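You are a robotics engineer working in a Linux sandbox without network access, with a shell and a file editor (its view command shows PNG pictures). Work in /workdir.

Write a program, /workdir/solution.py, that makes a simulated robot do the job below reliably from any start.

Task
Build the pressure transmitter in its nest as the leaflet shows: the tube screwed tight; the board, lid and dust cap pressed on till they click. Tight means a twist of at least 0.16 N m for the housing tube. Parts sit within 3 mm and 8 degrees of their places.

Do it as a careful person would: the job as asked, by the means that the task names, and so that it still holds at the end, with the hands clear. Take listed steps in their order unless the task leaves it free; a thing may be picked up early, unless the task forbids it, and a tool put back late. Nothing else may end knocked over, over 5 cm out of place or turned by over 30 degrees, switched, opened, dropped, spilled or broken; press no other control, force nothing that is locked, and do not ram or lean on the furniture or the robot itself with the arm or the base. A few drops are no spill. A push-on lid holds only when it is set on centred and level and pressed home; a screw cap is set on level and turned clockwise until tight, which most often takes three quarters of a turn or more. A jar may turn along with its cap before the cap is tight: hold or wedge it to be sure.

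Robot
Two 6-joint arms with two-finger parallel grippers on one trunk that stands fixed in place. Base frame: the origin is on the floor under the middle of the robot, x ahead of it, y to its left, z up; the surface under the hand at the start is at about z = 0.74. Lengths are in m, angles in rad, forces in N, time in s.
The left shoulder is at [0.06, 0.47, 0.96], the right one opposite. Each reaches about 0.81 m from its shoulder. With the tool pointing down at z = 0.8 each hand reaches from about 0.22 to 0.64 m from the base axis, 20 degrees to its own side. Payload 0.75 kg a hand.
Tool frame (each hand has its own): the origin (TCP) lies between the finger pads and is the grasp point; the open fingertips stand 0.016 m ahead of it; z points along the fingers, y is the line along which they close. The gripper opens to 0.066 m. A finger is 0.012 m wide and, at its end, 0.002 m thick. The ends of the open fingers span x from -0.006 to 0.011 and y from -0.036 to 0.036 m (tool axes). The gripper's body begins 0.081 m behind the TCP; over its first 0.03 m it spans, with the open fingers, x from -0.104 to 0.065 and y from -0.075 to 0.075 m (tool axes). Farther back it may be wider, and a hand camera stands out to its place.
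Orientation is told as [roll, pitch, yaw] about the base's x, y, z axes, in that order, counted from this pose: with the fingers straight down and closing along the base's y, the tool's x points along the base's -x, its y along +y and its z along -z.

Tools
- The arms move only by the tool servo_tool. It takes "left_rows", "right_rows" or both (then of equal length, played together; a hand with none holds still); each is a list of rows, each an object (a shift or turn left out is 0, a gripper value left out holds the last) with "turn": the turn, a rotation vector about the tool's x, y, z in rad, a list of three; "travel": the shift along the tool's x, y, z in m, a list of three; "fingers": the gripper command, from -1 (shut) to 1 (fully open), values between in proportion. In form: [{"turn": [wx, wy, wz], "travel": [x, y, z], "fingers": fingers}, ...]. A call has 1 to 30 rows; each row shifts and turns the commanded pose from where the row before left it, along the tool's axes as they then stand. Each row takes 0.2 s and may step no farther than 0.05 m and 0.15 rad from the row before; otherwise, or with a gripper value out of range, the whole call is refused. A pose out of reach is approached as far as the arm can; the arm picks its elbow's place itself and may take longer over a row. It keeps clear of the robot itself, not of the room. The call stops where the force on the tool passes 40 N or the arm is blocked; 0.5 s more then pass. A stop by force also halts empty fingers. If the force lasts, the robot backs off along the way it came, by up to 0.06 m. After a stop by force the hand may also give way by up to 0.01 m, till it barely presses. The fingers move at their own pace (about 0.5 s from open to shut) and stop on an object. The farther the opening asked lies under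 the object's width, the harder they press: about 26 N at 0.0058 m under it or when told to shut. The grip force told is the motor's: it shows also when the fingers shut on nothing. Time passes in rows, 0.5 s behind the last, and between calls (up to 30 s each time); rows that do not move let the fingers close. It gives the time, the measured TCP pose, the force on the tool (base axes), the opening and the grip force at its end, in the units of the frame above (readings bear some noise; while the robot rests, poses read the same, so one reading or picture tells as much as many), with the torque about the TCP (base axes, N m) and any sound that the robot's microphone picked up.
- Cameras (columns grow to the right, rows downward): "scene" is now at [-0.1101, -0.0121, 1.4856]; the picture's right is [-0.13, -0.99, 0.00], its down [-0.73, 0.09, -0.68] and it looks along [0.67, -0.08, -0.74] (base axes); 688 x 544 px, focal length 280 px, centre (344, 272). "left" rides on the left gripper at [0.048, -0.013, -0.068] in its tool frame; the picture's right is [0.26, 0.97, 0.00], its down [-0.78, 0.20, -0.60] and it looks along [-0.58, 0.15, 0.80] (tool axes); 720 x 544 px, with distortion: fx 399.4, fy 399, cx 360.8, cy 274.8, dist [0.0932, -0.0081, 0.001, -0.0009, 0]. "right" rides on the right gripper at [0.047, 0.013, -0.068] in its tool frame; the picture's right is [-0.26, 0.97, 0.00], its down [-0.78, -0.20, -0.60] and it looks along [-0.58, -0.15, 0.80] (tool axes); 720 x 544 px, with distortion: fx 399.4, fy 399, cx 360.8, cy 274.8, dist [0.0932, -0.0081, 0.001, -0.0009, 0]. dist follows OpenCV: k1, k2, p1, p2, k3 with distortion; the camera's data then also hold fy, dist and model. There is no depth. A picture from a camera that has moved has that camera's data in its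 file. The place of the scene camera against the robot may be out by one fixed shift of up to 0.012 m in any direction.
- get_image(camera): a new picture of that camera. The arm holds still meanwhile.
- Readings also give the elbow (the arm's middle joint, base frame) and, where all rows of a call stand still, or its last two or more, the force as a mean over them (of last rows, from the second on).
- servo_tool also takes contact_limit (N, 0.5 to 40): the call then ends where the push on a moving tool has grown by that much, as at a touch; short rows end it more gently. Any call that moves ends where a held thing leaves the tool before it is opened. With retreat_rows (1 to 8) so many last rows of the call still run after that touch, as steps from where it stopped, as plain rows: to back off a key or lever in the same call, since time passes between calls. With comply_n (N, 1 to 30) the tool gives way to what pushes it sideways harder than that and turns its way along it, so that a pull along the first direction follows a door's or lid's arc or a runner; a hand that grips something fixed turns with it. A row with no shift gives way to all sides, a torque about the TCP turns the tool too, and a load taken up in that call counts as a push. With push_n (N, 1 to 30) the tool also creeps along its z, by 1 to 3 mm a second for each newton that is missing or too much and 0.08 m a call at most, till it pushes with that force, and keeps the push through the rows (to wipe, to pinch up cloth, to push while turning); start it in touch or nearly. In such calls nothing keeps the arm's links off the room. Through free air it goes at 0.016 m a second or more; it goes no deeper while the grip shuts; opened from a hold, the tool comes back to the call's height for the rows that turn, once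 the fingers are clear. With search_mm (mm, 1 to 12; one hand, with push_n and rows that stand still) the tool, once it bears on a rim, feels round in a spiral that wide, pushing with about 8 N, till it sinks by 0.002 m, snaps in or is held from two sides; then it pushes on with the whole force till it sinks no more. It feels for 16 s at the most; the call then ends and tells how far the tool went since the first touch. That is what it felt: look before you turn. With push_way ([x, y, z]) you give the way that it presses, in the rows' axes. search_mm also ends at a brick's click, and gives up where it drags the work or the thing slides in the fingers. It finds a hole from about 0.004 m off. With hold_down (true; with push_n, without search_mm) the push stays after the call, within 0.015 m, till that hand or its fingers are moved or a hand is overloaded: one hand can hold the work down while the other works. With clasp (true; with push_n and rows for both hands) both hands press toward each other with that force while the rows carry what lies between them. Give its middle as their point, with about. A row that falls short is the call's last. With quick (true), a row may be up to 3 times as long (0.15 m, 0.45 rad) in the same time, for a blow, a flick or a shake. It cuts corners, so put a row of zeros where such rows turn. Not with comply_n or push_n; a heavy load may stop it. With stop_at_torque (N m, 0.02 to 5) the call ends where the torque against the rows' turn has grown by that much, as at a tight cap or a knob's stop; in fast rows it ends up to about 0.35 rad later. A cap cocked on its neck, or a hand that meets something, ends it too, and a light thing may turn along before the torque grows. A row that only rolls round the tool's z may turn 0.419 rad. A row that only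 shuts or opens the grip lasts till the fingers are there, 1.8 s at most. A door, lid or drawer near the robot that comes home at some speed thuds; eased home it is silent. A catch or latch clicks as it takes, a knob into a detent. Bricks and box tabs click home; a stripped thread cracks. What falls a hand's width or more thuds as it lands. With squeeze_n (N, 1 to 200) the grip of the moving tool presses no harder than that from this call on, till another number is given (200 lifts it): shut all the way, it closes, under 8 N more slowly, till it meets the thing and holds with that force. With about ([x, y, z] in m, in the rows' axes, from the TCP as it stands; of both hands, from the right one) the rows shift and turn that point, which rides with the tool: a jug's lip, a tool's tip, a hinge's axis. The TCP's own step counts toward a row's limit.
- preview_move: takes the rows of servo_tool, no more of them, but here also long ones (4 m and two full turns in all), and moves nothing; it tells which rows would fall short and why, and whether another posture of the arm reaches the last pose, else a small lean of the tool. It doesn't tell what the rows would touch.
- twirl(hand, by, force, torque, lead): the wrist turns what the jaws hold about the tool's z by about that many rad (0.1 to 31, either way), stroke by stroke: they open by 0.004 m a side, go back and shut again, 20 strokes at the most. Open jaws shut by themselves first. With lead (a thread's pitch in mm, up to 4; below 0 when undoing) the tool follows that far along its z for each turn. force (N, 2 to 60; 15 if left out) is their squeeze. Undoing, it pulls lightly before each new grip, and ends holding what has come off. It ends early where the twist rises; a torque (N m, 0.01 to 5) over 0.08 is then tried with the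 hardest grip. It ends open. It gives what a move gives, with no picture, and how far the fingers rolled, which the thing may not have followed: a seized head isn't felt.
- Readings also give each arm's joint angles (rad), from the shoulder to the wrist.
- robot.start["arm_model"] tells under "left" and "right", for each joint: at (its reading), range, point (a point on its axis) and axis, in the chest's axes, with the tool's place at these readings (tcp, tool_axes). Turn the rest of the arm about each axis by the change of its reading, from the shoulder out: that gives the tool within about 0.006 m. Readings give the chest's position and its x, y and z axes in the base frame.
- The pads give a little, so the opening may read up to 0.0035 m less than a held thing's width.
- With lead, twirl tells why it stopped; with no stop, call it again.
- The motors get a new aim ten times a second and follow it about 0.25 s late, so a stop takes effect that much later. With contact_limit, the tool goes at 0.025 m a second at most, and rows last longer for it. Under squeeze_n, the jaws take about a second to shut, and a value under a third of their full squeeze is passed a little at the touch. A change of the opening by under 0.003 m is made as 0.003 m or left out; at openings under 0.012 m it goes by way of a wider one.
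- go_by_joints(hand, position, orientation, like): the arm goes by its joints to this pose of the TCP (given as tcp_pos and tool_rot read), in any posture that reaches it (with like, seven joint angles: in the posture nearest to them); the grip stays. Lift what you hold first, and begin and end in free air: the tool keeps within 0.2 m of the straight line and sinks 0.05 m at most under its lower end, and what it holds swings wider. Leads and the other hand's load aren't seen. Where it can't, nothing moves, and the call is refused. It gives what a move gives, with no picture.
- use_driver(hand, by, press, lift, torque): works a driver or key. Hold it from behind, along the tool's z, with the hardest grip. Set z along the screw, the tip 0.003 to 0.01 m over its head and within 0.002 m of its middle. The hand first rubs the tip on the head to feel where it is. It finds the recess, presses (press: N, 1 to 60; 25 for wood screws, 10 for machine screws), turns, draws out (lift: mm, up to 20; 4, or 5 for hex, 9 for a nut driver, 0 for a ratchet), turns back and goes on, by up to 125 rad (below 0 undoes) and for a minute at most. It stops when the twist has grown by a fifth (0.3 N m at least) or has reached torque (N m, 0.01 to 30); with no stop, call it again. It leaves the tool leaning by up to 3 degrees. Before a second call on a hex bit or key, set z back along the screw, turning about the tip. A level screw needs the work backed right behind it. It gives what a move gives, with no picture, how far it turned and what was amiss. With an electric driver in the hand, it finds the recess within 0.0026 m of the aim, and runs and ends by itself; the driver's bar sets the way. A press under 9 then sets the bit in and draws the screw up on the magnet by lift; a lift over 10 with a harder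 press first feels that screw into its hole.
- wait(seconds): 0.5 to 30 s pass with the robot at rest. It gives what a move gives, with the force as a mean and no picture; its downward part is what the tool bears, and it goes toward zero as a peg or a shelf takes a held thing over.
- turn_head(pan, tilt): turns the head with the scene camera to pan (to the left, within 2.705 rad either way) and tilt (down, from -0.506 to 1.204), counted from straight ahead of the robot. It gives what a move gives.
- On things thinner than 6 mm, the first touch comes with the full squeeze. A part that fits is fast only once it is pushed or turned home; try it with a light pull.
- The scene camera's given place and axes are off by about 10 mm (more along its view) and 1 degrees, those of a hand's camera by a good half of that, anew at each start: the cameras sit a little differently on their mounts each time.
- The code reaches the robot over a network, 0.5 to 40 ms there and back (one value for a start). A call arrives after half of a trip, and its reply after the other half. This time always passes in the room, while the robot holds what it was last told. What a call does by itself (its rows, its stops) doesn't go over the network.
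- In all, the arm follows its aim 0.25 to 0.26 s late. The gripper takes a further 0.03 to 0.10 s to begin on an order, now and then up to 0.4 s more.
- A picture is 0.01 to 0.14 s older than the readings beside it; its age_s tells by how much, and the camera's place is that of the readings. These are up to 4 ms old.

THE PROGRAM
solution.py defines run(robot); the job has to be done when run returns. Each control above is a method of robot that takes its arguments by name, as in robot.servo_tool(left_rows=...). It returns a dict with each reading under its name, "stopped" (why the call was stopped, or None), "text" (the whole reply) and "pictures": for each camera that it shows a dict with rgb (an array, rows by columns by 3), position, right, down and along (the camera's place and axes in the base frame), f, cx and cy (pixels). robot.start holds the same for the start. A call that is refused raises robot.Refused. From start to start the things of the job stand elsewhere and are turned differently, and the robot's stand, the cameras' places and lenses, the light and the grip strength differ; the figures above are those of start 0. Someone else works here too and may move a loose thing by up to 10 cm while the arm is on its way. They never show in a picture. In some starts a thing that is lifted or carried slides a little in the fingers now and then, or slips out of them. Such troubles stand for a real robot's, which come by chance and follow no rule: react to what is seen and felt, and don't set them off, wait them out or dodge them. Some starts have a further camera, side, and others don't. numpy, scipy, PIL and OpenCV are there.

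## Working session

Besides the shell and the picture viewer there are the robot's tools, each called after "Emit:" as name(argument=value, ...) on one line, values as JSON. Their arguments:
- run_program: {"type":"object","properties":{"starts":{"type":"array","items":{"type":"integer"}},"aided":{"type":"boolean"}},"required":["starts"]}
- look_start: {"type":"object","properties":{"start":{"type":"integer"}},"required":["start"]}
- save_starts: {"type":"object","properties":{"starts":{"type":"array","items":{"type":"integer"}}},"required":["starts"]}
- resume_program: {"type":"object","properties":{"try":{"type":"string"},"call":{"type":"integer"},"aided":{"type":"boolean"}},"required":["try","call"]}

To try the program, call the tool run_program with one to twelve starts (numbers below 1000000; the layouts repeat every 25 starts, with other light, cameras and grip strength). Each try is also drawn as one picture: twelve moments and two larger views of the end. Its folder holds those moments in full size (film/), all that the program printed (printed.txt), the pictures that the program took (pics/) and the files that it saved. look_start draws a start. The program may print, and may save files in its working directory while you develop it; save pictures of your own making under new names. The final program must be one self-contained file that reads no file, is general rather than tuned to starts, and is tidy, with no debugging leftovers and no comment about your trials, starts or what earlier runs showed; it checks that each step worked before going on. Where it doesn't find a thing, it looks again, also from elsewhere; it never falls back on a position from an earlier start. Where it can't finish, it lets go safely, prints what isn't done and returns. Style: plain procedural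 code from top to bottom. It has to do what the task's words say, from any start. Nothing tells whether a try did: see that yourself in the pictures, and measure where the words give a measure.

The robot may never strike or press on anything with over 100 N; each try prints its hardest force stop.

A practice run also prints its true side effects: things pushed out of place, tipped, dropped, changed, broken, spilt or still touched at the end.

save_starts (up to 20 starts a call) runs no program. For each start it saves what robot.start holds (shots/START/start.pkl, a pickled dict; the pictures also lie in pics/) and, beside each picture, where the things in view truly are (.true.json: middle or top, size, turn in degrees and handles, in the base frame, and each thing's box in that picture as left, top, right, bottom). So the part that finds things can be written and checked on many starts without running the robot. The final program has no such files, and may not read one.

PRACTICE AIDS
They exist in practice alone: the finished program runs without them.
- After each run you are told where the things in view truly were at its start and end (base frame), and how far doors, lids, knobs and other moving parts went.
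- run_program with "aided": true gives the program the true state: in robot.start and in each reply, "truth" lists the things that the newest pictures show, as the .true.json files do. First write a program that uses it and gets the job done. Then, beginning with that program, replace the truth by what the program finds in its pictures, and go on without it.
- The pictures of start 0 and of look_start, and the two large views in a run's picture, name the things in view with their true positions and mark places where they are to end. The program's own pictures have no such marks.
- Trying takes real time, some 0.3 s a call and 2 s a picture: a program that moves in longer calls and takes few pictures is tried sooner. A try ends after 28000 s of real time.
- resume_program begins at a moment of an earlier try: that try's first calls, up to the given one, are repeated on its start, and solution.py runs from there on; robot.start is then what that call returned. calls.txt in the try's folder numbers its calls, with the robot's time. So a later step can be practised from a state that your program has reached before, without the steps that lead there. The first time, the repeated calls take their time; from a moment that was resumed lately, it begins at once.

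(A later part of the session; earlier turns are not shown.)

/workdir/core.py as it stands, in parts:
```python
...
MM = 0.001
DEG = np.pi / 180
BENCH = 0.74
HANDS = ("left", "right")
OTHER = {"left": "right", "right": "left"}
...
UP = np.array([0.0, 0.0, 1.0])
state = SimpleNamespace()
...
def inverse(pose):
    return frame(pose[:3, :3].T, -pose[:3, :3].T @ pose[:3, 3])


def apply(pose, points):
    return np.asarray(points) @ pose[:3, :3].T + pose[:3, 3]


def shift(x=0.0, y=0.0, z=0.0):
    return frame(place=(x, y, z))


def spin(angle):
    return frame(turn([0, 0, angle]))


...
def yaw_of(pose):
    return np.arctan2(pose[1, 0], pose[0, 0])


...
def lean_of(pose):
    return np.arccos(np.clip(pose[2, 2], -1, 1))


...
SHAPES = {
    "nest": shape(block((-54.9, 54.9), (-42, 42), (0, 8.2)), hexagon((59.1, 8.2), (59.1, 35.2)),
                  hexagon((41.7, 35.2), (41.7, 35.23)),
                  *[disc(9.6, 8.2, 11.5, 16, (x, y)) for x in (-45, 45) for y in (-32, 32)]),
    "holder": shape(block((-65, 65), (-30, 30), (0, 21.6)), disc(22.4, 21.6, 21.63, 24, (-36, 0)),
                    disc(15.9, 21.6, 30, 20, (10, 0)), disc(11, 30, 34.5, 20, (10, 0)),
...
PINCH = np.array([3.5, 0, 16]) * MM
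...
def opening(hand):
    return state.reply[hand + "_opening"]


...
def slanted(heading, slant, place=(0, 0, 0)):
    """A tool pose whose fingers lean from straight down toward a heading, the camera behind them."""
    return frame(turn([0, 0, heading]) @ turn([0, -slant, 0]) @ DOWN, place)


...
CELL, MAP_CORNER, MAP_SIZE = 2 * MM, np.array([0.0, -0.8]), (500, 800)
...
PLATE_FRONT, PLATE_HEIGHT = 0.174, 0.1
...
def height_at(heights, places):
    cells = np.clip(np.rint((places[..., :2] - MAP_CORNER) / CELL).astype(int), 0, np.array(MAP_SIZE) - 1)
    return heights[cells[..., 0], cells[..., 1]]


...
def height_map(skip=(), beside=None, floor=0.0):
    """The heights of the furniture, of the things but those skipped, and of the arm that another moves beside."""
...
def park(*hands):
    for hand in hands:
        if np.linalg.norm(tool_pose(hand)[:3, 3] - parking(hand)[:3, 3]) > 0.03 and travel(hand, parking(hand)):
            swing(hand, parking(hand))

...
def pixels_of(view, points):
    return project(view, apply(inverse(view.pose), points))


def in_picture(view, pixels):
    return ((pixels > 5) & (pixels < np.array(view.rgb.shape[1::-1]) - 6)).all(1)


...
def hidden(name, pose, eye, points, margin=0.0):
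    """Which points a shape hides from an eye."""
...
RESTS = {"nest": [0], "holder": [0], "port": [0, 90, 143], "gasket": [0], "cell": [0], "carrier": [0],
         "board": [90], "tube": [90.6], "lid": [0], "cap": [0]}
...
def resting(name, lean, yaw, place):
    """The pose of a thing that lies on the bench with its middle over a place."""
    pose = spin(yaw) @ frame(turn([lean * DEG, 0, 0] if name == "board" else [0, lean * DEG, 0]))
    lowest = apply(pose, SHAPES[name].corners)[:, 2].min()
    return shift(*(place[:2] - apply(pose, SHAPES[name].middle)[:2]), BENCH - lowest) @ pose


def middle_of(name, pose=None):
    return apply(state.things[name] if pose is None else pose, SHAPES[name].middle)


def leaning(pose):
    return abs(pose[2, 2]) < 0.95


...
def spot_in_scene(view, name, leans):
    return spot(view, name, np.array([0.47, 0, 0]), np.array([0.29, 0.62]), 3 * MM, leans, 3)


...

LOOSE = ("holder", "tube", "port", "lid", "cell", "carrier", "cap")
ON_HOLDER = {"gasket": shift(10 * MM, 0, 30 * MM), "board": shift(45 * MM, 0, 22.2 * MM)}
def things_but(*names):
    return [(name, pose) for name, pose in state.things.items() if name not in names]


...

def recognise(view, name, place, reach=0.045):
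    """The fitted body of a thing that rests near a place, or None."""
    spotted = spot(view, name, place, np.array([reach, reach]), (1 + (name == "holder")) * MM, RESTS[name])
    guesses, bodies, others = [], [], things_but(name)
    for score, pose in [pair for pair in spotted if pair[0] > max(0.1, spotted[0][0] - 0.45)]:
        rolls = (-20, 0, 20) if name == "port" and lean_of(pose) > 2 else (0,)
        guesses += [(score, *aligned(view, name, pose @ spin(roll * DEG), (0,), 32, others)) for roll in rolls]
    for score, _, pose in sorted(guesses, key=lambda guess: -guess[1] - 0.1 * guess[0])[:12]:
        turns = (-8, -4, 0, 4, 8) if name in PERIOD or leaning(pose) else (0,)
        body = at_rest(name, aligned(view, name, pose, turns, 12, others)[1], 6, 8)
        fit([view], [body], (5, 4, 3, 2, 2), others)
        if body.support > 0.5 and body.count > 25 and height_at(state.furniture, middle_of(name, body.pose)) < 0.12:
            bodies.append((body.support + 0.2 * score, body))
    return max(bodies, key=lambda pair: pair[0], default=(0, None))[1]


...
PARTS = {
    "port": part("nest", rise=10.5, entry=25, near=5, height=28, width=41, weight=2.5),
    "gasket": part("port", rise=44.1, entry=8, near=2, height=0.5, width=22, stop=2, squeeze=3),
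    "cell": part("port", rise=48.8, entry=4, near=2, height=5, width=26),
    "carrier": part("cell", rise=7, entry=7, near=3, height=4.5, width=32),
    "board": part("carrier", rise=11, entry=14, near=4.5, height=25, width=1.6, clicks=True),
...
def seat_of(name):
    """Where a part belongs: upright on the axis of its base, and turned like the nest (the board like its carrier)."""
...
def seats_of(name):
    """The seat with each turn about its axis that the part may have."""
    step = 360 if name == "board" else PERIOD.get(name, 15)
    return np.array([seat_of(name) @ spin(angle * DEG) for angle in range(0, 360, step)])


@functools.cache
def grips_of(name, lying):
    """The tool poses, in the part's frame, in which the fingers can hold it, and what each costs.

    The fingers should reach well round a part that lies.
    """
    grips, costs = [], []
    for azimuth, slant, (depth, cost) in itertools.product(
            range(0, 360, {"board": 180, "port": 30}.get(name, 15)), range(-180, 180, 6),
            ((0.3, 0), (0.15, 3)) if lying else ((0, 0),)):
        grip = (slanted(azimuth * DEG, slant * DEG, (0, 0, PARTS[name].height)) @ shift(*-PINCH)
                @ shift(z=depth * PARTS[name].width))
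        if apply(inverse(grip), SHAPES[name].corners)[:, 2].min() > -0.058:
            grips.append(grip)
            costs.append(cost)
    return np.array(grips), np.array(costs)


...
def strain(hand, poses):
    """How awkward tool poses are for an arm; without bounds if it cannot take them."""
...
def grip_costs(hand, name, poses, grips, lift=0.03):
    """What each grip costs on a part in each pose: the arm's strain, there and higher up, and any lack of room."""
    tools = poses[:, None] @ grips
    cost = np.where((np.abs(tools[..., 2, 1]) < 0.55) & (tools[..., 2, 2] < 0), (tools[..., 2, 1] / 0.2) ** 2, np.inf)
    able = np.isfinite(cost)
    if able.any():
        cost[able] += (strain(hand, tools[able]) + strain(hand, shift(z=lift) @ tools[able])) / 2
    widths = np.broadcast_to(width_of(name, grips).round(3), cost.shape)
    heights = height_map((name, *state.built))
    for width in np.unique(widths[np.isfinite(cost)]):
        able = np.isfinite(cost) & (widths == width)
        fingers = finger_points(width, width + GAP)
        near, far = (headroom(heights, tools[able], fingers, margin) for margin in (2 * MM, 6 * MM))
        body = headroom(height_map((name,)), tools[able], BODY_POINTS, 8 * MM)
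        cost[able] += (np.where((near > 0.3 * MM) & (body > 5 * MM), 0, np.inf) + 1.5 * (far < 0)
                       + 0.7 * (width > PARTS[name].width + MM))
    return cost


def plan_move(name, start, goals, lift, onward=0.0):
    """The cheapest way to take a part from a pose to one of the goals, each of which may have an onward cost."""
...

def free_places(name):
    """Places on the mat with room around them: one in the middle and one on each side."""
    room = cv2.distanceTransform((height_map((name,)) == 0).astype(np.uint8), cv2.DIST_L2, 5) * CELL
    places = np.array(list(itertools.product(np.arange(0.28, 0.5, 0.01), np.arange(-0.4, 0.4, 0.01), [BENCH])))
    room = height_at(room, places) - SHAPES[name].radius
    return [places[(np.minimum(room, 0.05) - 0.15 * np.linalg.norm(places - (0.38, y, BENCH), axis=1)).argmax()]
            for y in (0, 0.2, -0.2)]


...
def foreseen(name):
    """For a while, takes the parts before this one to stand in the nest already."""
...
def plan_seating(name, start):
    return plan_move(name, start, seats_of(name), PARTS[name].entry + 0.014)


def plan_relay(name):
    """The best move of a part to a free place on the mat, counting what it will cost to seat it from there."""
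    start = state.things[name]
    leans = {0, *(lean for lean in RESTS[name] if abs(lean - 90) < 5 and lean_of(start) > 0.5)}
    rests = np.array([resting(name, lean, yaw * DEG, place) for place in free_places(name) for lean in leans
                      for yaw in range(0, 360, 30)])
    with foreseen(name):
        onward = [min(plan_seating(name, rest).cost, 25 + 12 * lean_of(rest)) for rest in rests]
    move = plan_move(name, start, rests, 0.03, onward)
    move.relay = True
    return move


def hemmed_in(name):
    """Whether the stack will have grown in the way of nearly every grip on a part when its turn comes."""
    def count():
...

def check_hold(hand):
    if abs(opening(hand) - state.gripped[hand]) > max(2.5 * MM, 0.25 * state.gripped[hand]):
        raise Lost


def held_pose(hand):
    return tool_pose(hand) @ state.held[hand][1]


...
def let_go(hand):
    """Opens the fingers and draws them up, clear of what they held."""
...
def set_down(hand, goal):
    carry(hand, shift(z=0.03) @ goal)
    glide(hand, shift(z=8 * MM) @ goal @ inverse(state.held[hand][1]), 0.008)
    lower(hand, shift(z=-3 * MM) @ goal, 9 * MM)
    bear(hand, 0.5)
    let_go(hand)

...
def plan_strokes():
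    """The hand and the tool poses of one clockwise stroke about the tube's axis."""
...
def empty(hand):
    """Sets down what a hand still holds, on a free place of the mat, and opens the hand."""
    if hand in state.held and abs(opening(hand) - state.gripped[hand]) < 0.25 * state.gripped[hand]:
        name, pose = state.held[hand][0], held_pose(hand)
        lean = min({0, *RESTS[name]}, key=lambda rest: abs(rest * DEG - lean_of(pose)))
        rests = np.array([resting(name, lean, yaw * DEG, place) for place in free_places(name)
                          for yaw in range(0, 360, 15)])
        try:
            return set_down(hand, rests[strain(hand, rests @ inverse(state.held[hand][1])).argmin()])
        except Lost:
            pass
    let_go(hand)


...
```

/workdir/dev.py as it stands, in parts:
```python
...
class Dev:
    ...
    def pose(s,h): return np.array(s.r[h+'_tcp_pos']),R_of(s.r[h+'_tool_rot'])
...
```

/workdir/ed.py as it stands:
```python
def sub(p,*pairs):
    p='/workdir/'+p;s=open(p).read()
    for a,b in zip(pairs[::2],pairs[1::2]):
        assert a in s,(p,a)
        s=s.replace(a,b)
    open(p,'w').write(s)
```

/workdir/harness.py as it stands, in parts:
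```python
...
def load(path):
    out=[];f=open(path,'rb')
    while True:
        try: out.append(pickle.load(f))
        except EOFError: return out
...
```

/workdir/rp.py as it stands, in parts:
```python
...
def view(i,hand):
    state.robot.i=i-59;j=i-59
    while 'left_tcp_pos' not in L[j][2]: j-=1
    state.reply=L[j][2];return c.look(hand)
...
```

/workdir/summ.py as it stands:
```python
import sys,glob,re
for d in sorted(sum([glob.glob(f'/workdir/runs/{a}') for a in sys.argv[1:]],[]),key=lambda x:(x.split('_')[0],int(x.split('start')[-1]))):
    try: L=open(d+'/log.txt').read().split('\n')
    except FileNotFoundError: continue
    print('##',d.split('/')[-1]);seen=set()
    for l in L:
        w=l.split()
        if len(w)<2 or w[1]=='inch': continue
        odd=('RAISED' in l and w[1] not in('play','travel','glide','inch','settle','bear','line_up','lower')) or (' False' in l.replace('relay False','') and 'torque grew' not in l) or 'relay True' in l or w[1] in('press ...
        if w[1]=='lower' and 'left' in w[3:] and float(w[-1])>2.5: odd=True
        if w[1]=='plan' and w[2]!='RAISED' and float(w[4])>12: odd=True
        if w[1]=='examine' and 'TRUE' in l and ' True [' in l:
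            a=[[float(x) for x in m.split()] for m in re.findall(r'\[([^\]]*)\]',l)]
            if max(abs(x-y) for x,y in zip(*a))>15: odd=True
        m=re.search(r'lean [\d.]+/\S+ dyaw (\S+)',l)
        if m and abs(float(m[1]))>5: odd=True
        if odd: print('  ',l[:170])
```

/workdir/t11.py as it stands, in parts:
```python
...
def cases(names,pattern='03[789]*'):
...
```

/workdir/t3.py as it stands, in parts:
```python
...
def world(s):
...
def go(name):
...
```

View /workdir/v/a.png

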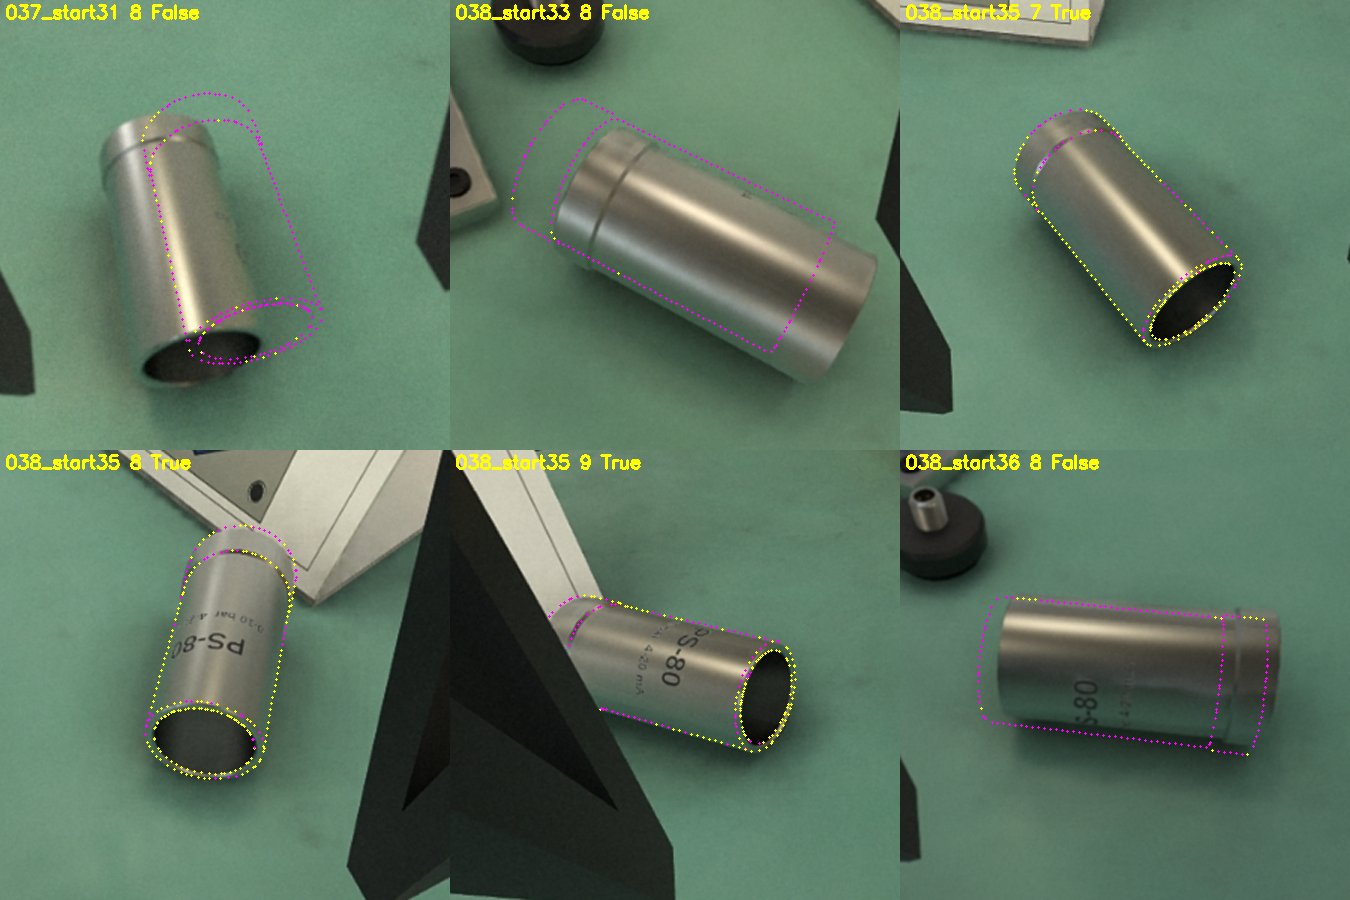

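```bash
cd /workdir && cat > t13.py <<'EOF'
import t11,sys,cv2,numpy as np,harness as H,core as c,pickle,os
from core import *
def ring_line(view, pose, height):
    angles, steps = np.arange(0, 360, 4) * DEG, np.arange(-4, 4.1, 0.4) * MM
    outward = np.c_[np.cos(angles), np.sin(angles), 0 * angles]
    ring = apply(pose, 20.4 * MM * outward + height * UP)
    rays = view.pose[:3, 3] - ring
    seen = ((outward @ pose[:3, :3].T) * rays).sum(1) > 0.3 * np.linalg.norm(rays, axis=1)
    seen &= in_picture(view, pixels_of(view, ring))
    for name, place in [("finger", finger) for finger in view.fingers] + things_but("tube"):
        seen &= ~hidden(name, place, view.pose[:3, 3], ring, 3 * MM)
    if seen.sum() < 8:
        return np.nan
    pixels = pixels_of(view, ring[seen, None] + steps[:, None] * pose[:3, 2]).astype(np.float32)
    light = np.log(cv2.remap(view.image, pixels, None, cv2.INTER_LINEAR).mean(2) + 10)
    bend = light[:, 3:-3] - (light[:, :-6] + light[:, 6:]) / 2
    return np.abs(bend).mean(0).max(), np.abs(bend.mean(0)).max(), np.median(np.abs(bend),0).max()
if os.path.exists('/tmp/tubes.pkl'): L=pickle.load(open('/tmp/tubes.pkl','rb'))
else:
    L=[]
    for run,k,name,point,v,t in t11.cases(['tube']):
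        b=recognise(v,name,point);L.append(b and b.pose)
    pickle.dump(L,open('/tmp/tubes.pkl','wb'))
for p,(run,k,name,point,v,t) in zip(L,t11.cases(['tube'])):
    if p is None: continue
    ray=middle_of('tube',p)-v.pose[:3,3];ray/=np.linalg.norm(ray)
    a,b=np.array(ring_line(v,p,11.7*MM)),np.array(ring_line(v,p,68.3*MM))
    print(run[4:],k,f'cos {ray@p[:3,2]:.2f}',(a*1000).round(),(b*1000).round(),(a/b).round(1))
EOF
python3 t13.py
```

```text
start25 8 cos 0.54 [54. 29. 34.] [5. 2. 5.] [ 9.9 18.7  6.5]
start25 9 cos 0.38 [108.   8.  87.] [8. 3. 7.] [13.4  3.1 12.4]
start25 10 cos 0.38 [112.  66. 101.] [7. 2. 5.] [16.5 37.4 18.9]
start26 8 cos 0.13 [125.  45. 131.] [11.  6.  9.] [11.2  8.  15.2]
start26 9 cos -0.13 [169. 142. 134.] [11.  5.  9.] [15.6 30.6 14.6]
start26 10 cos 0.51 [55. 47. 29.] [6. 4. 5.] [ 8.6 11.6  5.6]
start27 6 cos 0.43 [77. 61. 67.] [6. 3. 6.] [11.9 22.3 10.6]
start27 7 cos -0.05 [142.  36. 134.] [7. 2. 6.] [19.5 23.1 22.1]
start27 8 cos 0.51 [52. 38. 40.] [6. 2. 5.] [ 9.2 17.6  7.4]
start28 6 cos 0.60 [25. 21. 19.] [4. 2. 4.] [6.4 9.6 5.3]
start28 7 cos 0.40 [118.  36.  84.] [5. 1. 5.] [24.3 29.2 16.8]
start28 8 cos 0.52 [46. 43. 34.] [4. 1. 3.] [11.5 31.4 11.1]
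start29 6 cos 0.21 [220. 220. 197.] [8. 2. 7.] [27.5 91.4 27.8]
start29 7 cos -0.18 [168. 158.  94.] [8. 2. 7.] [20.1 72.1 12.9]
start29 8 cos 0.66 [21.  8. 15.] [4. 2. 4.] [4.7 4.3 4. ]
start30 6 cos -0.39 [119.  21. 126.] [5. 3. 5.] [21.7  6.7 24.4]
start30 7 cos -0.37 [160.  23. 172.] [5. 3. 4.] [32.6  7.6 38.4]
start30 8 cos -0.09 [143. 126. 115.] [7. 4. 7.] [20.7 31.8 16.7]
start31 9 cos -0.37 [78. 44. 61.] [11.  9. 11.] [7.  5.  5.3]
start31 10 cos -0.43 [97. 70. 79.] [12.  4. 11.] [ 8.4 15.7  7. ]
start32 6 cos 0.48 [52. 39. 39.] [7. 2. 7.] [ 6.9 17.2  5.8]
start32 7 cos 0.68 [12.  5. 11.] [4. 2. 4.] [2.9 3.3 2.8]
start32 8 cos 0.08 [261.  21. 235.] [9. 4. 8.] [27.6  5.6 29.7]
start33 7 cos 0.17 [169. 148. 168.] [8. 3. 9.] [21.5 54.7 18.1]
start33 9 cos 0.60 [40. 34. 23.] [7. 2. 6.] [ 6.2 15.3  4.1]
start34 6 cos -0.17 [244.  97. 183.] [5. 4. 4.] [45.5 26.8 47. ]
start34 7 cos 0.20 [188. 126. 157.] [5. 2. 4.] [37.  55.4 40.7]
start34 8 cos -0.62 [118.  95.  69.] [4. 3. 4.] [29.3 35.2 18.4]
start35 7 cos -0.53 [93. 19. 57.] [8. 1. 8.] [12.3 14.9  7.6]
start35 8 cos -0.71 [129. 121.  82.] [5. 2. 5.] [24.3 55.2 17. ]
start35 9 cos -0.60 nan [6. 2. 6.] [nan nan nan]
start36 9 cos 0.25 [171. 155. 153.] [7. 2. 6.] [24.6 77.  24. ]
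start36 10 cos -0.39 [141.  68. 109.] [8. 2. 7.] [17.  31.6 14.8]
start37 6 cos -0.14 [262.  41. 175.] [6. 2. 6.] [41.5 17.9 30.5]
start37 7 cos 0.21 [172. 172. 168.] [4. 2. 4.] [39.9 75.4 43. ]
start37 8 cos -0.56 [138.  75.  88.] [5. 1. 4.] [27.6 55.  20.2]
start38 4 cos 0.16 [144. 109. 126.] [11.  4.  9.] [13.7 31.  13.8]
start38 5 cos 0.31 [208. 197. 225.] [10.  3.  9.] [21.4 71.7 25.6]
start38 6 cos -0.25 [110.  37.  73.] [12.  6.  9.] [9.1 6.6 7.9]
start39 2 cos 0.74 [11.  5.  9.] [2. 1. 2.] [4.5 4.7 3.9]
start39 3 cos 0.72 [11.  8. 11.] [2. 1. 2.] [ 5.1 11.7  5.3]
start39 4 cos 0.68 [8. 6. 7.] [2. 1. 2.] [3.3 4.2 3. ]
start45 5 cos -0.55 [98. 77. 91.] [5. 3. 4.] [20.1 25.8 20.9]
start45 6 cos -0.31 [162. 128. 126.] [6. 2. 5.] [25.8 76.9 26.3]
start45 7 cos -0.58 [103. 101.  92.] [5. 2. 5.] [19.3 49.3 18.4]
```

```bash
cd /workdir && grep -l "left the tool\|thud" runs/*/log.txt runs/*/calls.txt runs/*/printed.txt 2>/dev/null | head -20; grep -h -B3 -A8 "thud" runs/03*/log.txt | cut -c1-170 | head -60; cat nests.json | head -c 900; ls runs | tail -70 | tr '\n' ' '; df -h /workdir | tail -1
```

```text
runs/024_start1/printed.txt
{"0": [0.4581792529106734, 0.009137262704738199], "1": [0.4326927996364551, -0.01055683079557111], "2": [0.5082179227562098, 0.10703554729157466], "3": [0.45896376304317826, -0.07514309460261286], "4": [0.5401965681829889, 0.05298816400465574], "5": [0.44918333812718203, 0.06077134114193718], "6": [0.4253664025976556, 0.025345069752147738], "7": [0.5181108277524848, -0.011588669670875133], "8": [0.46910161555369273, 0.011978120669303555], "9": [0.4911202620574849, 0.208440326247604], "10": [0.5096676332503276, 0.08671841559868411], "11": [0.461716288646441, 0.040702624902475476], "12": [0.4405288565713906, -0.06696931823170768], "13": [0.4603559239432397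, -0.004004792240597674], "14": [0.504313026814415, 0.054998119188648074], "15": [0.43767471062459307, 0.014088469935425969], "16": [0.41177378129305775, -0.08398666541218762], "17": [0.44678115877361, -0.03299700422005636], "18": [0.4629009_start4 009_start9 010_start1 010_start13 010_start2 010_start20 010_start5 010_start8 011_start1 011_start13 011_start20 011_start8 012_start1 013_start1 014_start1 015_start1 016_start1 017_start1 018_start1 019_start1 020_start1 021_start1 022_start1 023_start1 024_start1 025_start1 026_start1 027_start1 028_start1 029_start1 030_start1 031_start0 031_start1 032_start10 032_start11 032_start12 032_start13 032_start2 032_start3 032_start4 032_start5 032_start6 032_start7 032_start8 032_start9 033_start14 033_start2 033_start20 033_start4 033_start7 033_start8 034_start7 035_start7 036_start8 037_start25 037_start26 037_start27 037_start28 037_start29 037_start30 037_start31 038_start32 038_start33 038_start34 038_start35 038_start36 038_start37 038_start38 038_start39 038_start45 /dev/vda        252G  8.2G   73G  11% /
```

```bash
cd /workdir && grep -i -B6 -A6 "left the tool\|thud" runs/024_start1/printed.txt | cut -c1-220 | head -40; grep -il "left the\|slip\|slid" runs/03*/log.txt runs/03*/calls.txt; grep -h "HEARD" runs/03*/log.txt | awk '{$1="";print}' | sort | uniq -c; python3 summ.py '031*' '032*' '033*' | grep -c RAISED
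```

```text
the right arm stopped in row 4 (right hand): the held thing left the tool; the commanded pose is now the measured one
== checkpoint over after call 391
the right arm stopped in row 13 (right hand): the force on the tool passed its limit at 48 N (the readings are from after the stop); the commanded pose is now the measured one
== checkpoint on after call 395
     17  HEARD snap
22
```

```bash
cd /workdir && python3 - <<'EOF'
from ed import sub
sub('src/60_find.py',
'LOOSE = ("holder", "tube", "port", "lid", "cell", "carrier", "cap")','LOOSE = ("holder", "carrier", "cap", "lid", "cell", "tube", "port")',
'''def recognise(view, name, place, reach=0.045):''','''def ring_line(view, pose, height):
    """How clearly a line runs round the tube at a height; where that is hidden, the value of plain steel."""
    angles, eye = np.arange(0, 360, 4) * DEG, view.pose[:3, 3]
    outward = np.c_[np.cos(angles), np.sin(angles), 0 * angles]
    ring = apply(pose, 20.4 * MM * outward + height * UP)
    seen = ((outward @ pose[:3, :3].T) * (eye - ring)).sum(1) > 0.3 * np.linalg.norm(eye - ring, axis=1)
    for name, place in [("finger", finger) for finger in view.fingers] + things_but("tube"):
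        seen &= ~hidden(name, place, eye, ring, 3 * MM)
    seen &= in_picture(view, pixels_of(view, ring))
    if seen.sum() < 8:
        return 0.007
    pixels = pixels_of(view, ring[seen, None] + np.arange(-4, 4.1, 0.4)[:, None] * MM * pose[:3, 2])
    light = np.log(cv2.remap(view.image, pixels.astype(np.float32), None, cv2.INTER_LINEAR).mean(2) + 10)
    return np.abs(light[:, 3:-3] - (light[:, :-6] + light[:, 6:]) / 2).mean(0).max()


def is_real(view, body):
    """Whether enough of a fitted body shows. The tube mirrors the mat, but has to show its collar at the right end."""
    if body.count < 25 or height_at(state.furniture, middle_of(body.name, body.pose)) > 0.12:
        return False
    if body.name == "tube":
        return body.support > 0.42 and ring_line(view, body.pose, 11.7 * MM) > 2 * ring_line(view, body.pose, 68.3 * MM)
    return body.support > 0.55


def recognise(view, name, place, reach=0.045):''',
'''        if body.support > 0.5 and body.count > 25 and height_at(state.furniture, middle_of(name, body.pose)) < 0.12:
''','''        if is_real(view, body):
''')
sub('src/45_colour.py','np.array([0.29, 0.62])','np.array([0.29, 0.54])')
sub('src/70_plan.py',
'height=0.5, width=22, stop=2, squeeze=3','height=2.2, width=22, stop=2, squeeze=3',
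'entry=8, near=2,','entry=8, near=2.5,',
'''@functools.cache
def grips_of(name, lying):
    """The tool poses, in the part's frame, in which the fingers can hold it, and what each costs.

    The fingers should reach well round a part that lies.
    """
    grips, costs = [], []
    for azimuth, slant, (depth, cost) in itertools.product(
            range(0, 360, {"board": 180, "port": 30}.get(name, 15)), range(-180, 180, 6),
            ((0.3, 0), (0.15, 3)) if lying else ((0, 0),)):
        grip = (slanted(azimuth * DEG, slant * DEG, (0, 0, PARTS[name].height)) @ shift(*-PINCH)
                @ shift(z=depth * PARTS[name].width))
        if apply(inverse(grip), SHAPES[name].corners)[:, 2].min() > -0.058:
            grips.append(grip)
            costs.append(cost)
    return np.array(grips), np.array(costs)
''','''def pinches(name, lying, slant):
    """Which point of the fingers may be brought to which height on a part's axis, and what that costs.

    The fingers should reach well round a part that lies. The flat gasket is taken with the fingertips' lower corner.
    """
    if name == "gasket":
        corner = PINCH + MM * np.array([np.clip(slant / 4, -5, 5), 0, 1.6])
        return [(corner, -1.3 * MM, 0), (corner, 0, 3)]
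    depths = ((0.3, 0), (0.15, 3)) if lying else ((0, 0),)
    return [(PINCH - depth * PARTS[name].width * UP, PARTS[name].height, cost) for depth, cost in depths]


@functools.cache
def grips_of(name, lying):
    """The tool poses, in the part's frame, in which the fingers can hold it, and what each costs."""
    grips, costs = [], []
    for azimuth, slant in itertools.product(range(0, 360, {"board": 180, "port": 30}.get(name, 15)), range(-180, 180, 6)):
        for point, height, cost in pinches(name, lying, slant):
            grip = slanted(azimuth * DEG, slant * DEG, height * UP) @ shift(*-point)
            if apply(inverse(grip), SHAPES[name].corners)[:, 2].min() > -0.058:
                grips.append(grip)
                costs.append(cost)
    return np.array(grips), np.array(costs)
''',
'''    heights = height_map((name, *state.built))
    for width''','''    heights, least = height_map((name, *state.built)), (-0.7 if name == "gasket" else 0.3) * MM
    for width''',
'(near > 0.3 * MM)','(near > least)',
'''def free_places(name):
    """Places on the mat with room around them: one in the middle and one on each side."""
''','''def free_rests(name, lean):
    """Poses of a part on places of the mat with room around them: one in the middle and one on each side."""
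''',
'''    return [places[(np.minimum(room, 0.05) - 0.15 * np.linalg.norm(places - (0.38, y, BENCH), axis=1)).argmax()]
            for y in (0, 0.2, -0.2)]
''','''    best = [(np.minimum(room, 0.05) - 0.15 * np.linalg.norm(places - (0.38, y, BENCH), axis=1)).argmax()
            for y in (0, 0.2, -0.2)]
    return np.array([resting(name, lean, yaw * DEG, place) for place in places[best] for yaw in range(0, 360, 30)])
''',
'''    """The best move of a part to a free place on the mat, counting what it will cost to seat it from there."""
    start = state.things[name]
    leans = {0, *(lean for lean in RESTS[name] if abs(lean - 90) < 5 and lean_of(start) > 0.5)}
    rests = np.array([resting(name, lean, yaw * DEG, place) for place in free_places(name) for lean in leans
                      for yaw in range(0, 360, 30)])
    with foreseen(name):
        onward = [min(plan_seating(name, rest).cost, 25 + 12 * lean_of(rest)) for rest in rests]
    move = plan_move(name, start, rests, 0.03, onward)
    move.relay = True
''','''    """The best move of a part to a free place on the mat, counting what it will cost to seat it from there.

    A part that has fallen over may have to be laid another way round before it can be stood up.
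    """
    start, rests = state.things[name], free_rests(name, RESTS[name][0])
    with foreseen(name):
        onward = [min(plan_seating(name, rest).cost, 40) for rest in rests]
    move = plan_move(name, start, rests, 0.03, onward)
    if move.cost > 40 and leaning(start) and len(RESTS[name]) > 1:
        sides = free_rests(name, RESTS[name][1])
        onward = [5 + plan_move(name, side, rests, 0.03, onward).cost for side in sides]
        move = min(move, plan_move(name, start, sides, 0.03, onward), key=lambda one: one.cost)
    move.relay = True
''')
sub('src/90_run.py',
'''    if hand in state.held and abs(opening(hand) - state.gripped[hand]) < 0.25 * state.gripped[hand]:
        name, pose = state.held[hand][0], held_pose(hand)
        lean = min({0, *RESTS[name]}, key=lambda rest: abs(rest * DEG - lean_of(pose)))
        rests = np.array([resting(name, lean, yaw * DEG, place) for place in free_places(name)
                          for yaw in range(0, 360, 15)])
        try:
            return set_down(hand, rests[strain(hand, rests @ inverse(state.held[hand][1])).argmin()])
        except Lost:
            pass
    let_go(hand)
''','''    if holds(hand):
        name, in_tool = state.held[hand]
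        if name == "board":
            rests = np.array([state.things["holder"] @ ON_HOLDER[name] @ spin(angle) for angle in (0, np.pi)])
        else:
            rests = np.concatenate([free_rests(name, lean) for lean in RESTS[name][:2]])
        costs = np.minimum(grip_costs(hand, name, rests, inverse(in_tool)[None])[:, 0], 99)
        costs += 0.01 * np.minimum(strain(hand, rests @ inverse(in_tool)), 99)
        park(OTHER[hand])
        for rest in rests[np.argsort(costs)[:3]]:
            with contextlib.suppress(Lost, Stuck):
                return set_down(hand, rest)
    let_go(hand)
''','''on a free place of the mat, and opens the hand."""''','''on a free place of the mat or in its slot, and opens the hand."""''')
sub('src/80_handle.py','''def check_hold(hand):
    if abs(opening(hand) - state.gripped[hand]) > max(2.5 * MM, 0.25 * state.gripped[hand]):
        raise Lost
''','''def holds(hand):
    return hand in state.held and abs(opening(hand) - state.gripped[hand]) < max(2.5 * MM, 0.25 * state.gripped[hand])


def check_hold(hand):
    if not holds(hand):
        raise Lost
''')
EOF
python3 build.py; grep -n free_places core.py; time python3 t3.py 8 20 2 14 4 9 | cut -c1-260; grep -h "set_fingers" runs/03[123]*/log.txt | awk '{print $5,$6}' | sort -n | uniq -c | awk '{printf "%s/%s(%s) ",$2,$3,$1}'
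```

```text
8 port lid:l10>relay0 :l25>relay90 :r15>relay0 :l2 | gasket :l3 | cell :l1 | carrier :l4 | board :l3 | tube :r15[tilt 15] | lid :l2 | cap :r3 | screw l 19 15s 133MB
20 port :l21>relay0 :r8 | gasket :l5 | cell :r3 | carrier :l4 | board :l7 | tube :r11 | lid :r2 | cap :r3 | screw r 19 3s 133MB
2 port tube:l21>relay91 :l1 | gasket :l2 | cell :l1 | carrier NOGRIP | board :l2 | tube :l10 | lid :r11 | cap :l2 | screw l 25 4s 144MB
14 port tube:l19>relay91 :l2 | gasket :l3 | cell :l2 | carrier :r13 | board :l4 | tube :r8 | lid :l5 | cap :l2 | screw l 19 4s 144MB
4 port :l6 | gasket :l4 | cell :l2 | carrier :l3 | board :l7 | tube :r13[tilt 15] | lid :r9 | cap :r9 | screw l 19 2s 144MB
9 port :l0 | gasket :l2 | cell :l1 | carrier :l0 | board :l1 | tube :l11>relay91 :l10 | lid :l4 | cap :l9 | screw l 29 3s 159MB
->/0.0(31) ->/0.3(1) ->/0.4(2) ->/0.5(3) ->/17.0(6) ->/17.2(7) ->/17.3(5) ->/21.0(3) ->/21.1(4) ->/21.2(1) ->/24.5(4) ->/24.6(1) ->/24.7(1) ->/31.2(1) ->/31.3(1) ->/31.5(3) ->/31.6(1) ->/38.0(1) ->/38.1(1) ->/38.4(4) ->/38.5(2) ->/38.7(1) ->/38.9(2) ->/39.0(18) ->/39.1(15) ->/39.3(12) ->/39.4(15) ->/39.5(11) ->/39.6(4) ->/40.5(2) ->/40.6(1) ->/40.7(3) ->/40.8(2) ->/44.1(2) ->/44.4(10) ->/46.5(2) 
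real	0m33.040s
user	0m26.619s
sys	0m0.666s
```

```bash
cd /workdir && cat > t14.py <<'EOF'
import t3,core as c,numpy as np,sys
from core import *
np.set_printoptions(precision=2,suppress=True,linewidth=200)
t3.world(int(sys.argv[1]));want=sys.argv[2]
print({k:(middle_of(k)*1000).round().tolist() for k in state.things})
for name in PARTS:
    if name==want: break
    print(t3.go(name));state.things[name]=seat_of(name);state.built.append(name)
start=state.things[want];grips,own=grips_of(want,leaning(start))
print(np.degrees(yaw_of(start)))
for hand in HANDS:
    cost=grip_costs(hand,want,start[None],grips)[0];able=np.isfinite(cost);print(hand,able.sum(),cost.min())
    print(' seat',np.isfinite(grip_costs(hand,want,seats_of(want),grips)).sum())
EOF
python3 t14.py 2 carrier
```

```text
{'nest': [508.0, 107.0, 758.0], 'holder': [500.0, 266.0, 757.0], 'carrier': [558.0, 77.0, 752.0], 'cap': [447.0, -19.0, 748.0], 'lid': [518.0, -179.0, 754.0], 'cell': [607.0, 180.0, 747.0], 'tube': [565.0, -4.0, 760.0], 'port': [399.0, 102.0, 766.0], 'gasket': [502.0, 256.0, 772.0], 'board': [507.0, 222.0, 781.0]}
port tube:l21>relay91 :l1
gasket :l2
cell :l1
55.0
left 0 inf
 seat 510
right 0 inf
 seat 42
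```

```bash
cd /workdir && cat > t15.py <<'EOF'
"""offline planner from real stock checkpoints"""
import t3,core as c,numpy as np,sys,pickle,glob,time
from core import *
for p in sum([sorted(glob.glob(f'runs/{a}/ck_stock.pkl')) for a in sys.argv[1:]],[]):
    n,d=pickle.load(open(p,'rb'));vars(state).update(d);state.furniture[:int(PLATE_FRONT/CELL)]=PLATE_HEIGHT;out=[];t=time.time()
    for name in c.PARTS:
        out.append(t3.go(name));state.things[name]=c.seat_of(name);state.built.append(name)
    try: h,q=c.plan_strokes();out.append(f'screw {h[0]} {len(q)}')
    except c.Stuck: out.append('NOSCREW')
    print(p.split('/')[1],' | '.join(out),f'{time.time()-t:.0f}s',flush=True)
EOF
python3 t15.py '032*' '033*' | cut -c1-250
```

```text
032_start12 port :l8 | gasket :l6 | cell :l3 | carrier :r1 | board :r5 | tube :r20[tilt -15]>relay91 :r9 | lid :r0 | cap :r1 | screw r 25 3s
032_start3 port :l1>relay0 :r0 | gasket :r2 | cell :r2 | carrier :l5>relay0 :r1 | board :r1 | tube :r10>relay91 :r9 | lid :r0 | cap :r0 | screw r 29 6s
033_start14 port tube:l21>relay91 :l3 | gasket :l4 | cell :l5 | carrier NOGRIP | board :l5 | tube :r8 | lid :l5 | cap :l2 | screw l 19 4s
033_start2 port tube:l20>relay91 :l1 | gasket :l2 | cell :l2 | carrier NOGRIP | board :l2 | tube :l10 | lid :r11 | cap :l2 | screw l 25 4s
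033_start20 port :l26>relay90 :l19>relay0 :l8 | gasket :l5 | cell :r2 | carrier :l4 | board :l7 | tube :r11 | lid :r3 | cap :r4 | screw r 13 6s
033_start4 port :l8 | gasket :l5 | cell :l3 | carrier :l3 | board :l10 | tube :l9>relay91 :l8 | lid :r10 | cap :r10 | screw l 13 3s
033_start7 port NOGRIP | gasket :l5 | cell :l5 | carrier :l4 | board :r7 | tube :r26[tilt 15]>relay91 :r9 | lid :r3 | cap :r5 | screw r 13 6s
033_start8 port lid:l6>relay0 :l30[tilt -9]>relay90 :l13>relay0 :r2 | gasket :l3 | cell :r1 | carrier :l3 | board :l3 | tube :r17[tilt 15] | lid :r1 | cap :r1 | screw r 19 11s
```

```bash
cd /workdir && cat > t14.py <<'EOF'
import t3,core as c,numpy as np,sys,pickle
from core import *
np.set_printoptions(precision=2,suppress=True,linewidth=200)
ims=[]
for a in sys.argv[1:]:
    run,want=a.split(':')
    n,d=pickle.load(open(f'runs/{run}/ck_stock.pkl','rb'));vars(state).update(d);state.furniture[:int(PLATE_FRONT/CELL)]=PLATE_HEIGHT
    print(run,{k:(middle_of(k)*1000).round().tolist() for k in state.things})
    start=state.things[want];grips,own=grips_of(want,leaning(start))
    print(' yaw',np.degrees(yaw_of(start)),'lean',np.degrees(lean_of(start)))
    for hand in HANDS:
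        cost=grip_costs(hand,want,start[None],grips)[0];able=np.isfinite(cost);print(' ',hand,able.sum(),cost.min())
    h=height_map();m=((middle_of(want)[:2]-MAP_CORNER)/CELL).astype(int)
    ims.append(cv2.resize(cv2.applyColorMap(np.clip(h[m[0]-70:m[0]+70,m[1]-70:m[1]+70]**.5*500,0,255).astype(np.uint8),cv2.COLORMAP_JET)[::-1,::-1],None,fx=3,fy=3,interpolation=0))
cv2.imwrite('v/a.png',np.hstack(ims))
EOF
python3 t14.py 033_start2:carrier 033_start14:carrier 033_start7:port
```

```text
033_start2 {'nest': [511.0, 102.0, 756.0], 'holder': [509.0, 268.0, 755.0], 'tube': [577.0, -2.0, 759.0], 'lid': [529.0, -177.0, 754.0], 'cell': [617.0, 183.0, 746.0], 'carrier': [569.0, 80.0, 752.0], 'cap': [457.0, -18.0, 748.0], 'gasket': [511.0, 258.0, 770.0], 'board': [517.0, 224.0, 779.0], 'port': [410.0, 103.0, 764.0]}
 yaw 54.624996338286515 lean 0.21068413913544468
  left 0 inf
  right 0 inf
033_start14 {'nest': [513.0, 51.0, 757.0], 'holder': [386.0, 194.0, 756.0], 'tube': [636.0, 73.0, 760.0], 'lid': [386.0, -143.0, 754.0], 'cell': [465.0, -25.0, 746.0], 'carrier': [624.0, -25.0, 752.0], 'cap': [517.0, 179.0, 748.0], 'gasket': [384.0, 184.0, 771.0], 'board': [379.0, 150.0, 780.0], 'port': [409.0, 67.0, 764.0]}
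 yaw 113.30420946254907 lean 0.2610432048308724
  left 0 inf
  right 0 inf
033_start7 {'nest': [506.0, -1.0, 757.0], 'holder': [440.0, 169.0, 756.0], 'tube': [608.0, -32.0, 760.0], 'lid': [520.0, -129.0, 754.0], 'cell': [423.0, 324.0, 747.0], 'cap': [313.0, -179.0, 748.0], 'gasket': [435.0, 160.0, 771.0], 'board': [418.0, 129.0, 780.0], 'port': [632.0, 147.0, 764.0], 'carrier': [526.0, 342.0, 753.0]}
 yaw -145.31498904718313 lean 143.07940294250238
  left 11 4.576257685245169
  right 0 inf
```

View /workdir/v/a.png

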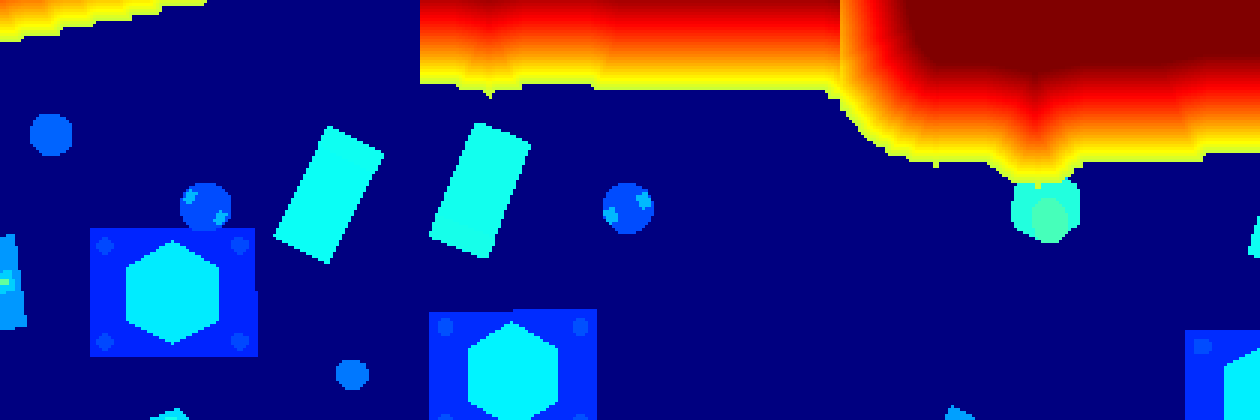

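```bash
cd /workdir && grep -n "plan\|examine.*port\|resight.*port" runs/033_start7/log.txt | head -20 | cut -c1-220; cat > t10.py <<'EOF'
import os;os.environ['OPENBLAS_NUM_THREADS']='1'
import core as c, harness as H, numpy as np, pickle,sys
from core import *
n,d=pickle.load(open(sys.argv[1],'rb'));vars(state).update(d);state.furniture[:int(PLATE_FRONT/CELL)]=PLATE_HEIGHT
name='port';start=state.things[name]
print(start[:3,:3].round(2))
rests=free_rests(name,0);sides=free_rests(name,90)
print([plan_move(name,s,rests,0.03).cost.__round__(1) for s in sides])
print([plan_move(name,start,s[None],0.03).cost.__round__(1) for s in sides])
EOF
python3 t10.py runs/033_start7/ck_stock.pkl
```

```text
2:52 examine   port False [513.  343.  760.7] lean 90 TRUE [615 150 766] yaw -97.0 tilt 0
3:57 examine   port False TRUE [615 150 766] yaw -97.0 tilt 0
4:59 examine   port True [631.92 147.48 764.17] lean 143 TRUE [615 150 766] yaw -97.0 tilt 0
23:79 examine   port True [622.64 148.98 765.15] lean 0 TRUE [615 150 766] yaw -97.0 tilt 0
24:79 plan   port cost 11.16 left relay False q [-0.58  1.    0.93  0.25  0.84  2.54] [-0.78  0.97  0.97 -0.15  0.8  -2.79]
25:82 resight   port True [621.92 149.97 764.94] lean 0 TRUE [615 150 766] yaw -97.0 tilt 0
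26:84 resight   port True [621.92 149.94 765.28] lean 0 TRUE [615 150 766] yaw -97.0 tilt 0
74:141 plan   gasket cost 5.54 left relay False q [-0.52  0.65  1.63 -0.56  0.82  1.67] [-0.82  0.95  0.93  0.02  0.84 -0.04]
107:185 plan   cell cost 4.64 left relay False q [-0.58  0.47  2.12  0.85  0.5  -1.84] [-0.82  0.94  0.93  0.02  0.86 -0.04]
115:200 plan   cell cost 4.86 left relay False q [-0.43  0.45  2.18  0.86  0.53 -1.97] [-0.82  0.94  0.93  0.02  0.86 -0.04]
145:241 plan   carrier cost 4.24 left relay False q [-0.44  0.71  1.6   0.57  0.83 -1.79] [-0.82  0.93  0.92  0.02  0.87 -0.04]
178:285 plan   board cost 7.21 right relay False q [ 1.03  1.04  0.86  0.04  0.61 -0.06] [ 0.66  0.91  0.93  0.59  0.97 -1.16]
226:343 plan   tube cost 25.64 right relay True q [0.62 1.15 0.79 0.37 0.58 2.14] [ 0.85  0.85  1.4  -0.51  1.37 -1.1 ]
252:377 plan   tube cost 9.00 right relay False q [0.28 0.77 1.66 0.83 1.11 0.78] [ 0.89  0.78  1.36 -0.96  0.33  1.19]
383:564 plan   lid cost 2.97 right relay False q [ 0.66  0.77  1.46 -0.12  0.5   0.23] [ 0.81  0.86  0.87 -0.01  1.    0.03]
431:622 plan   cap cost 5.44 right relay False q [ 1.05  0.45  2.16 -0.89  0.47  1.84] [ 0.81  0.85  0.84 -0.01  1.03  0.03]
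513:731 plan   cap cost 3.19 right relay False q [ 0.82  0.74  1.07 -0.06  0.78  0.08] [ 0.81  0.76  1.04 -0.02  0.82  0.04]
600:845 plan   cap cost 3.18 right relay False q [ 0.82  0.75  1.07 -0.04  0.79  0.03] [ 0.81  0.76  1.04 -0.02  0.82  0.04]
693:964 plan   cap cost 3.18 right relay False q [ 0.82  0.74  1.07 -0.04  0.78  0.03] [ 0.81  0.76  1.04 -0.02  0.82  0.04]
791:1089 plan   cap cost 3.18 right relay False q [ 0.81  0.74  1.07 -0.01  0.78 -0.02] [ 0.81  0.76  1.04 -0.02  0.82  0.04]
[[-0.67 -0.45  0.59]
 [-0.47  0.87  0.13]
 [-0.57 -0.18 -0.8 ]]
[inf, inf, np.float64(17.0), np.float64(14.7), inf, np.float64(11.8), np.float64(10.8), np.float64(11.8), inf, np.float64(11.4), np.float64(10.9), inf, np.float64(12.7), np.float64(10.9), np.float64(11.6), np.float64(13.7), np.float64(19.1), inf, np.float64(14.4), np.float64(11.9), np.float64(10.9), np.float64(12.8), inf, np.float64(12.5), np.float64(12.1), np.float64(13.1), np.float64(12.7), np.float64(11.3), np.float64(10.9), np.float64(11.8), np.float64(13.8), inf, np.float64(17.2), np.float64(12.8), np.float64(11.5), np.float64(11.0)]
[inf, inf, inf, inf, inf, inf, inf, inf, inf, inf, inf, inf, inf, inf, inf, inf, inf, inf, inf, inf, inf, inf, inf, inf, inf, inf, inf, inf, inf, inf, inf, inf, inf, inf, inf, inf]
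```

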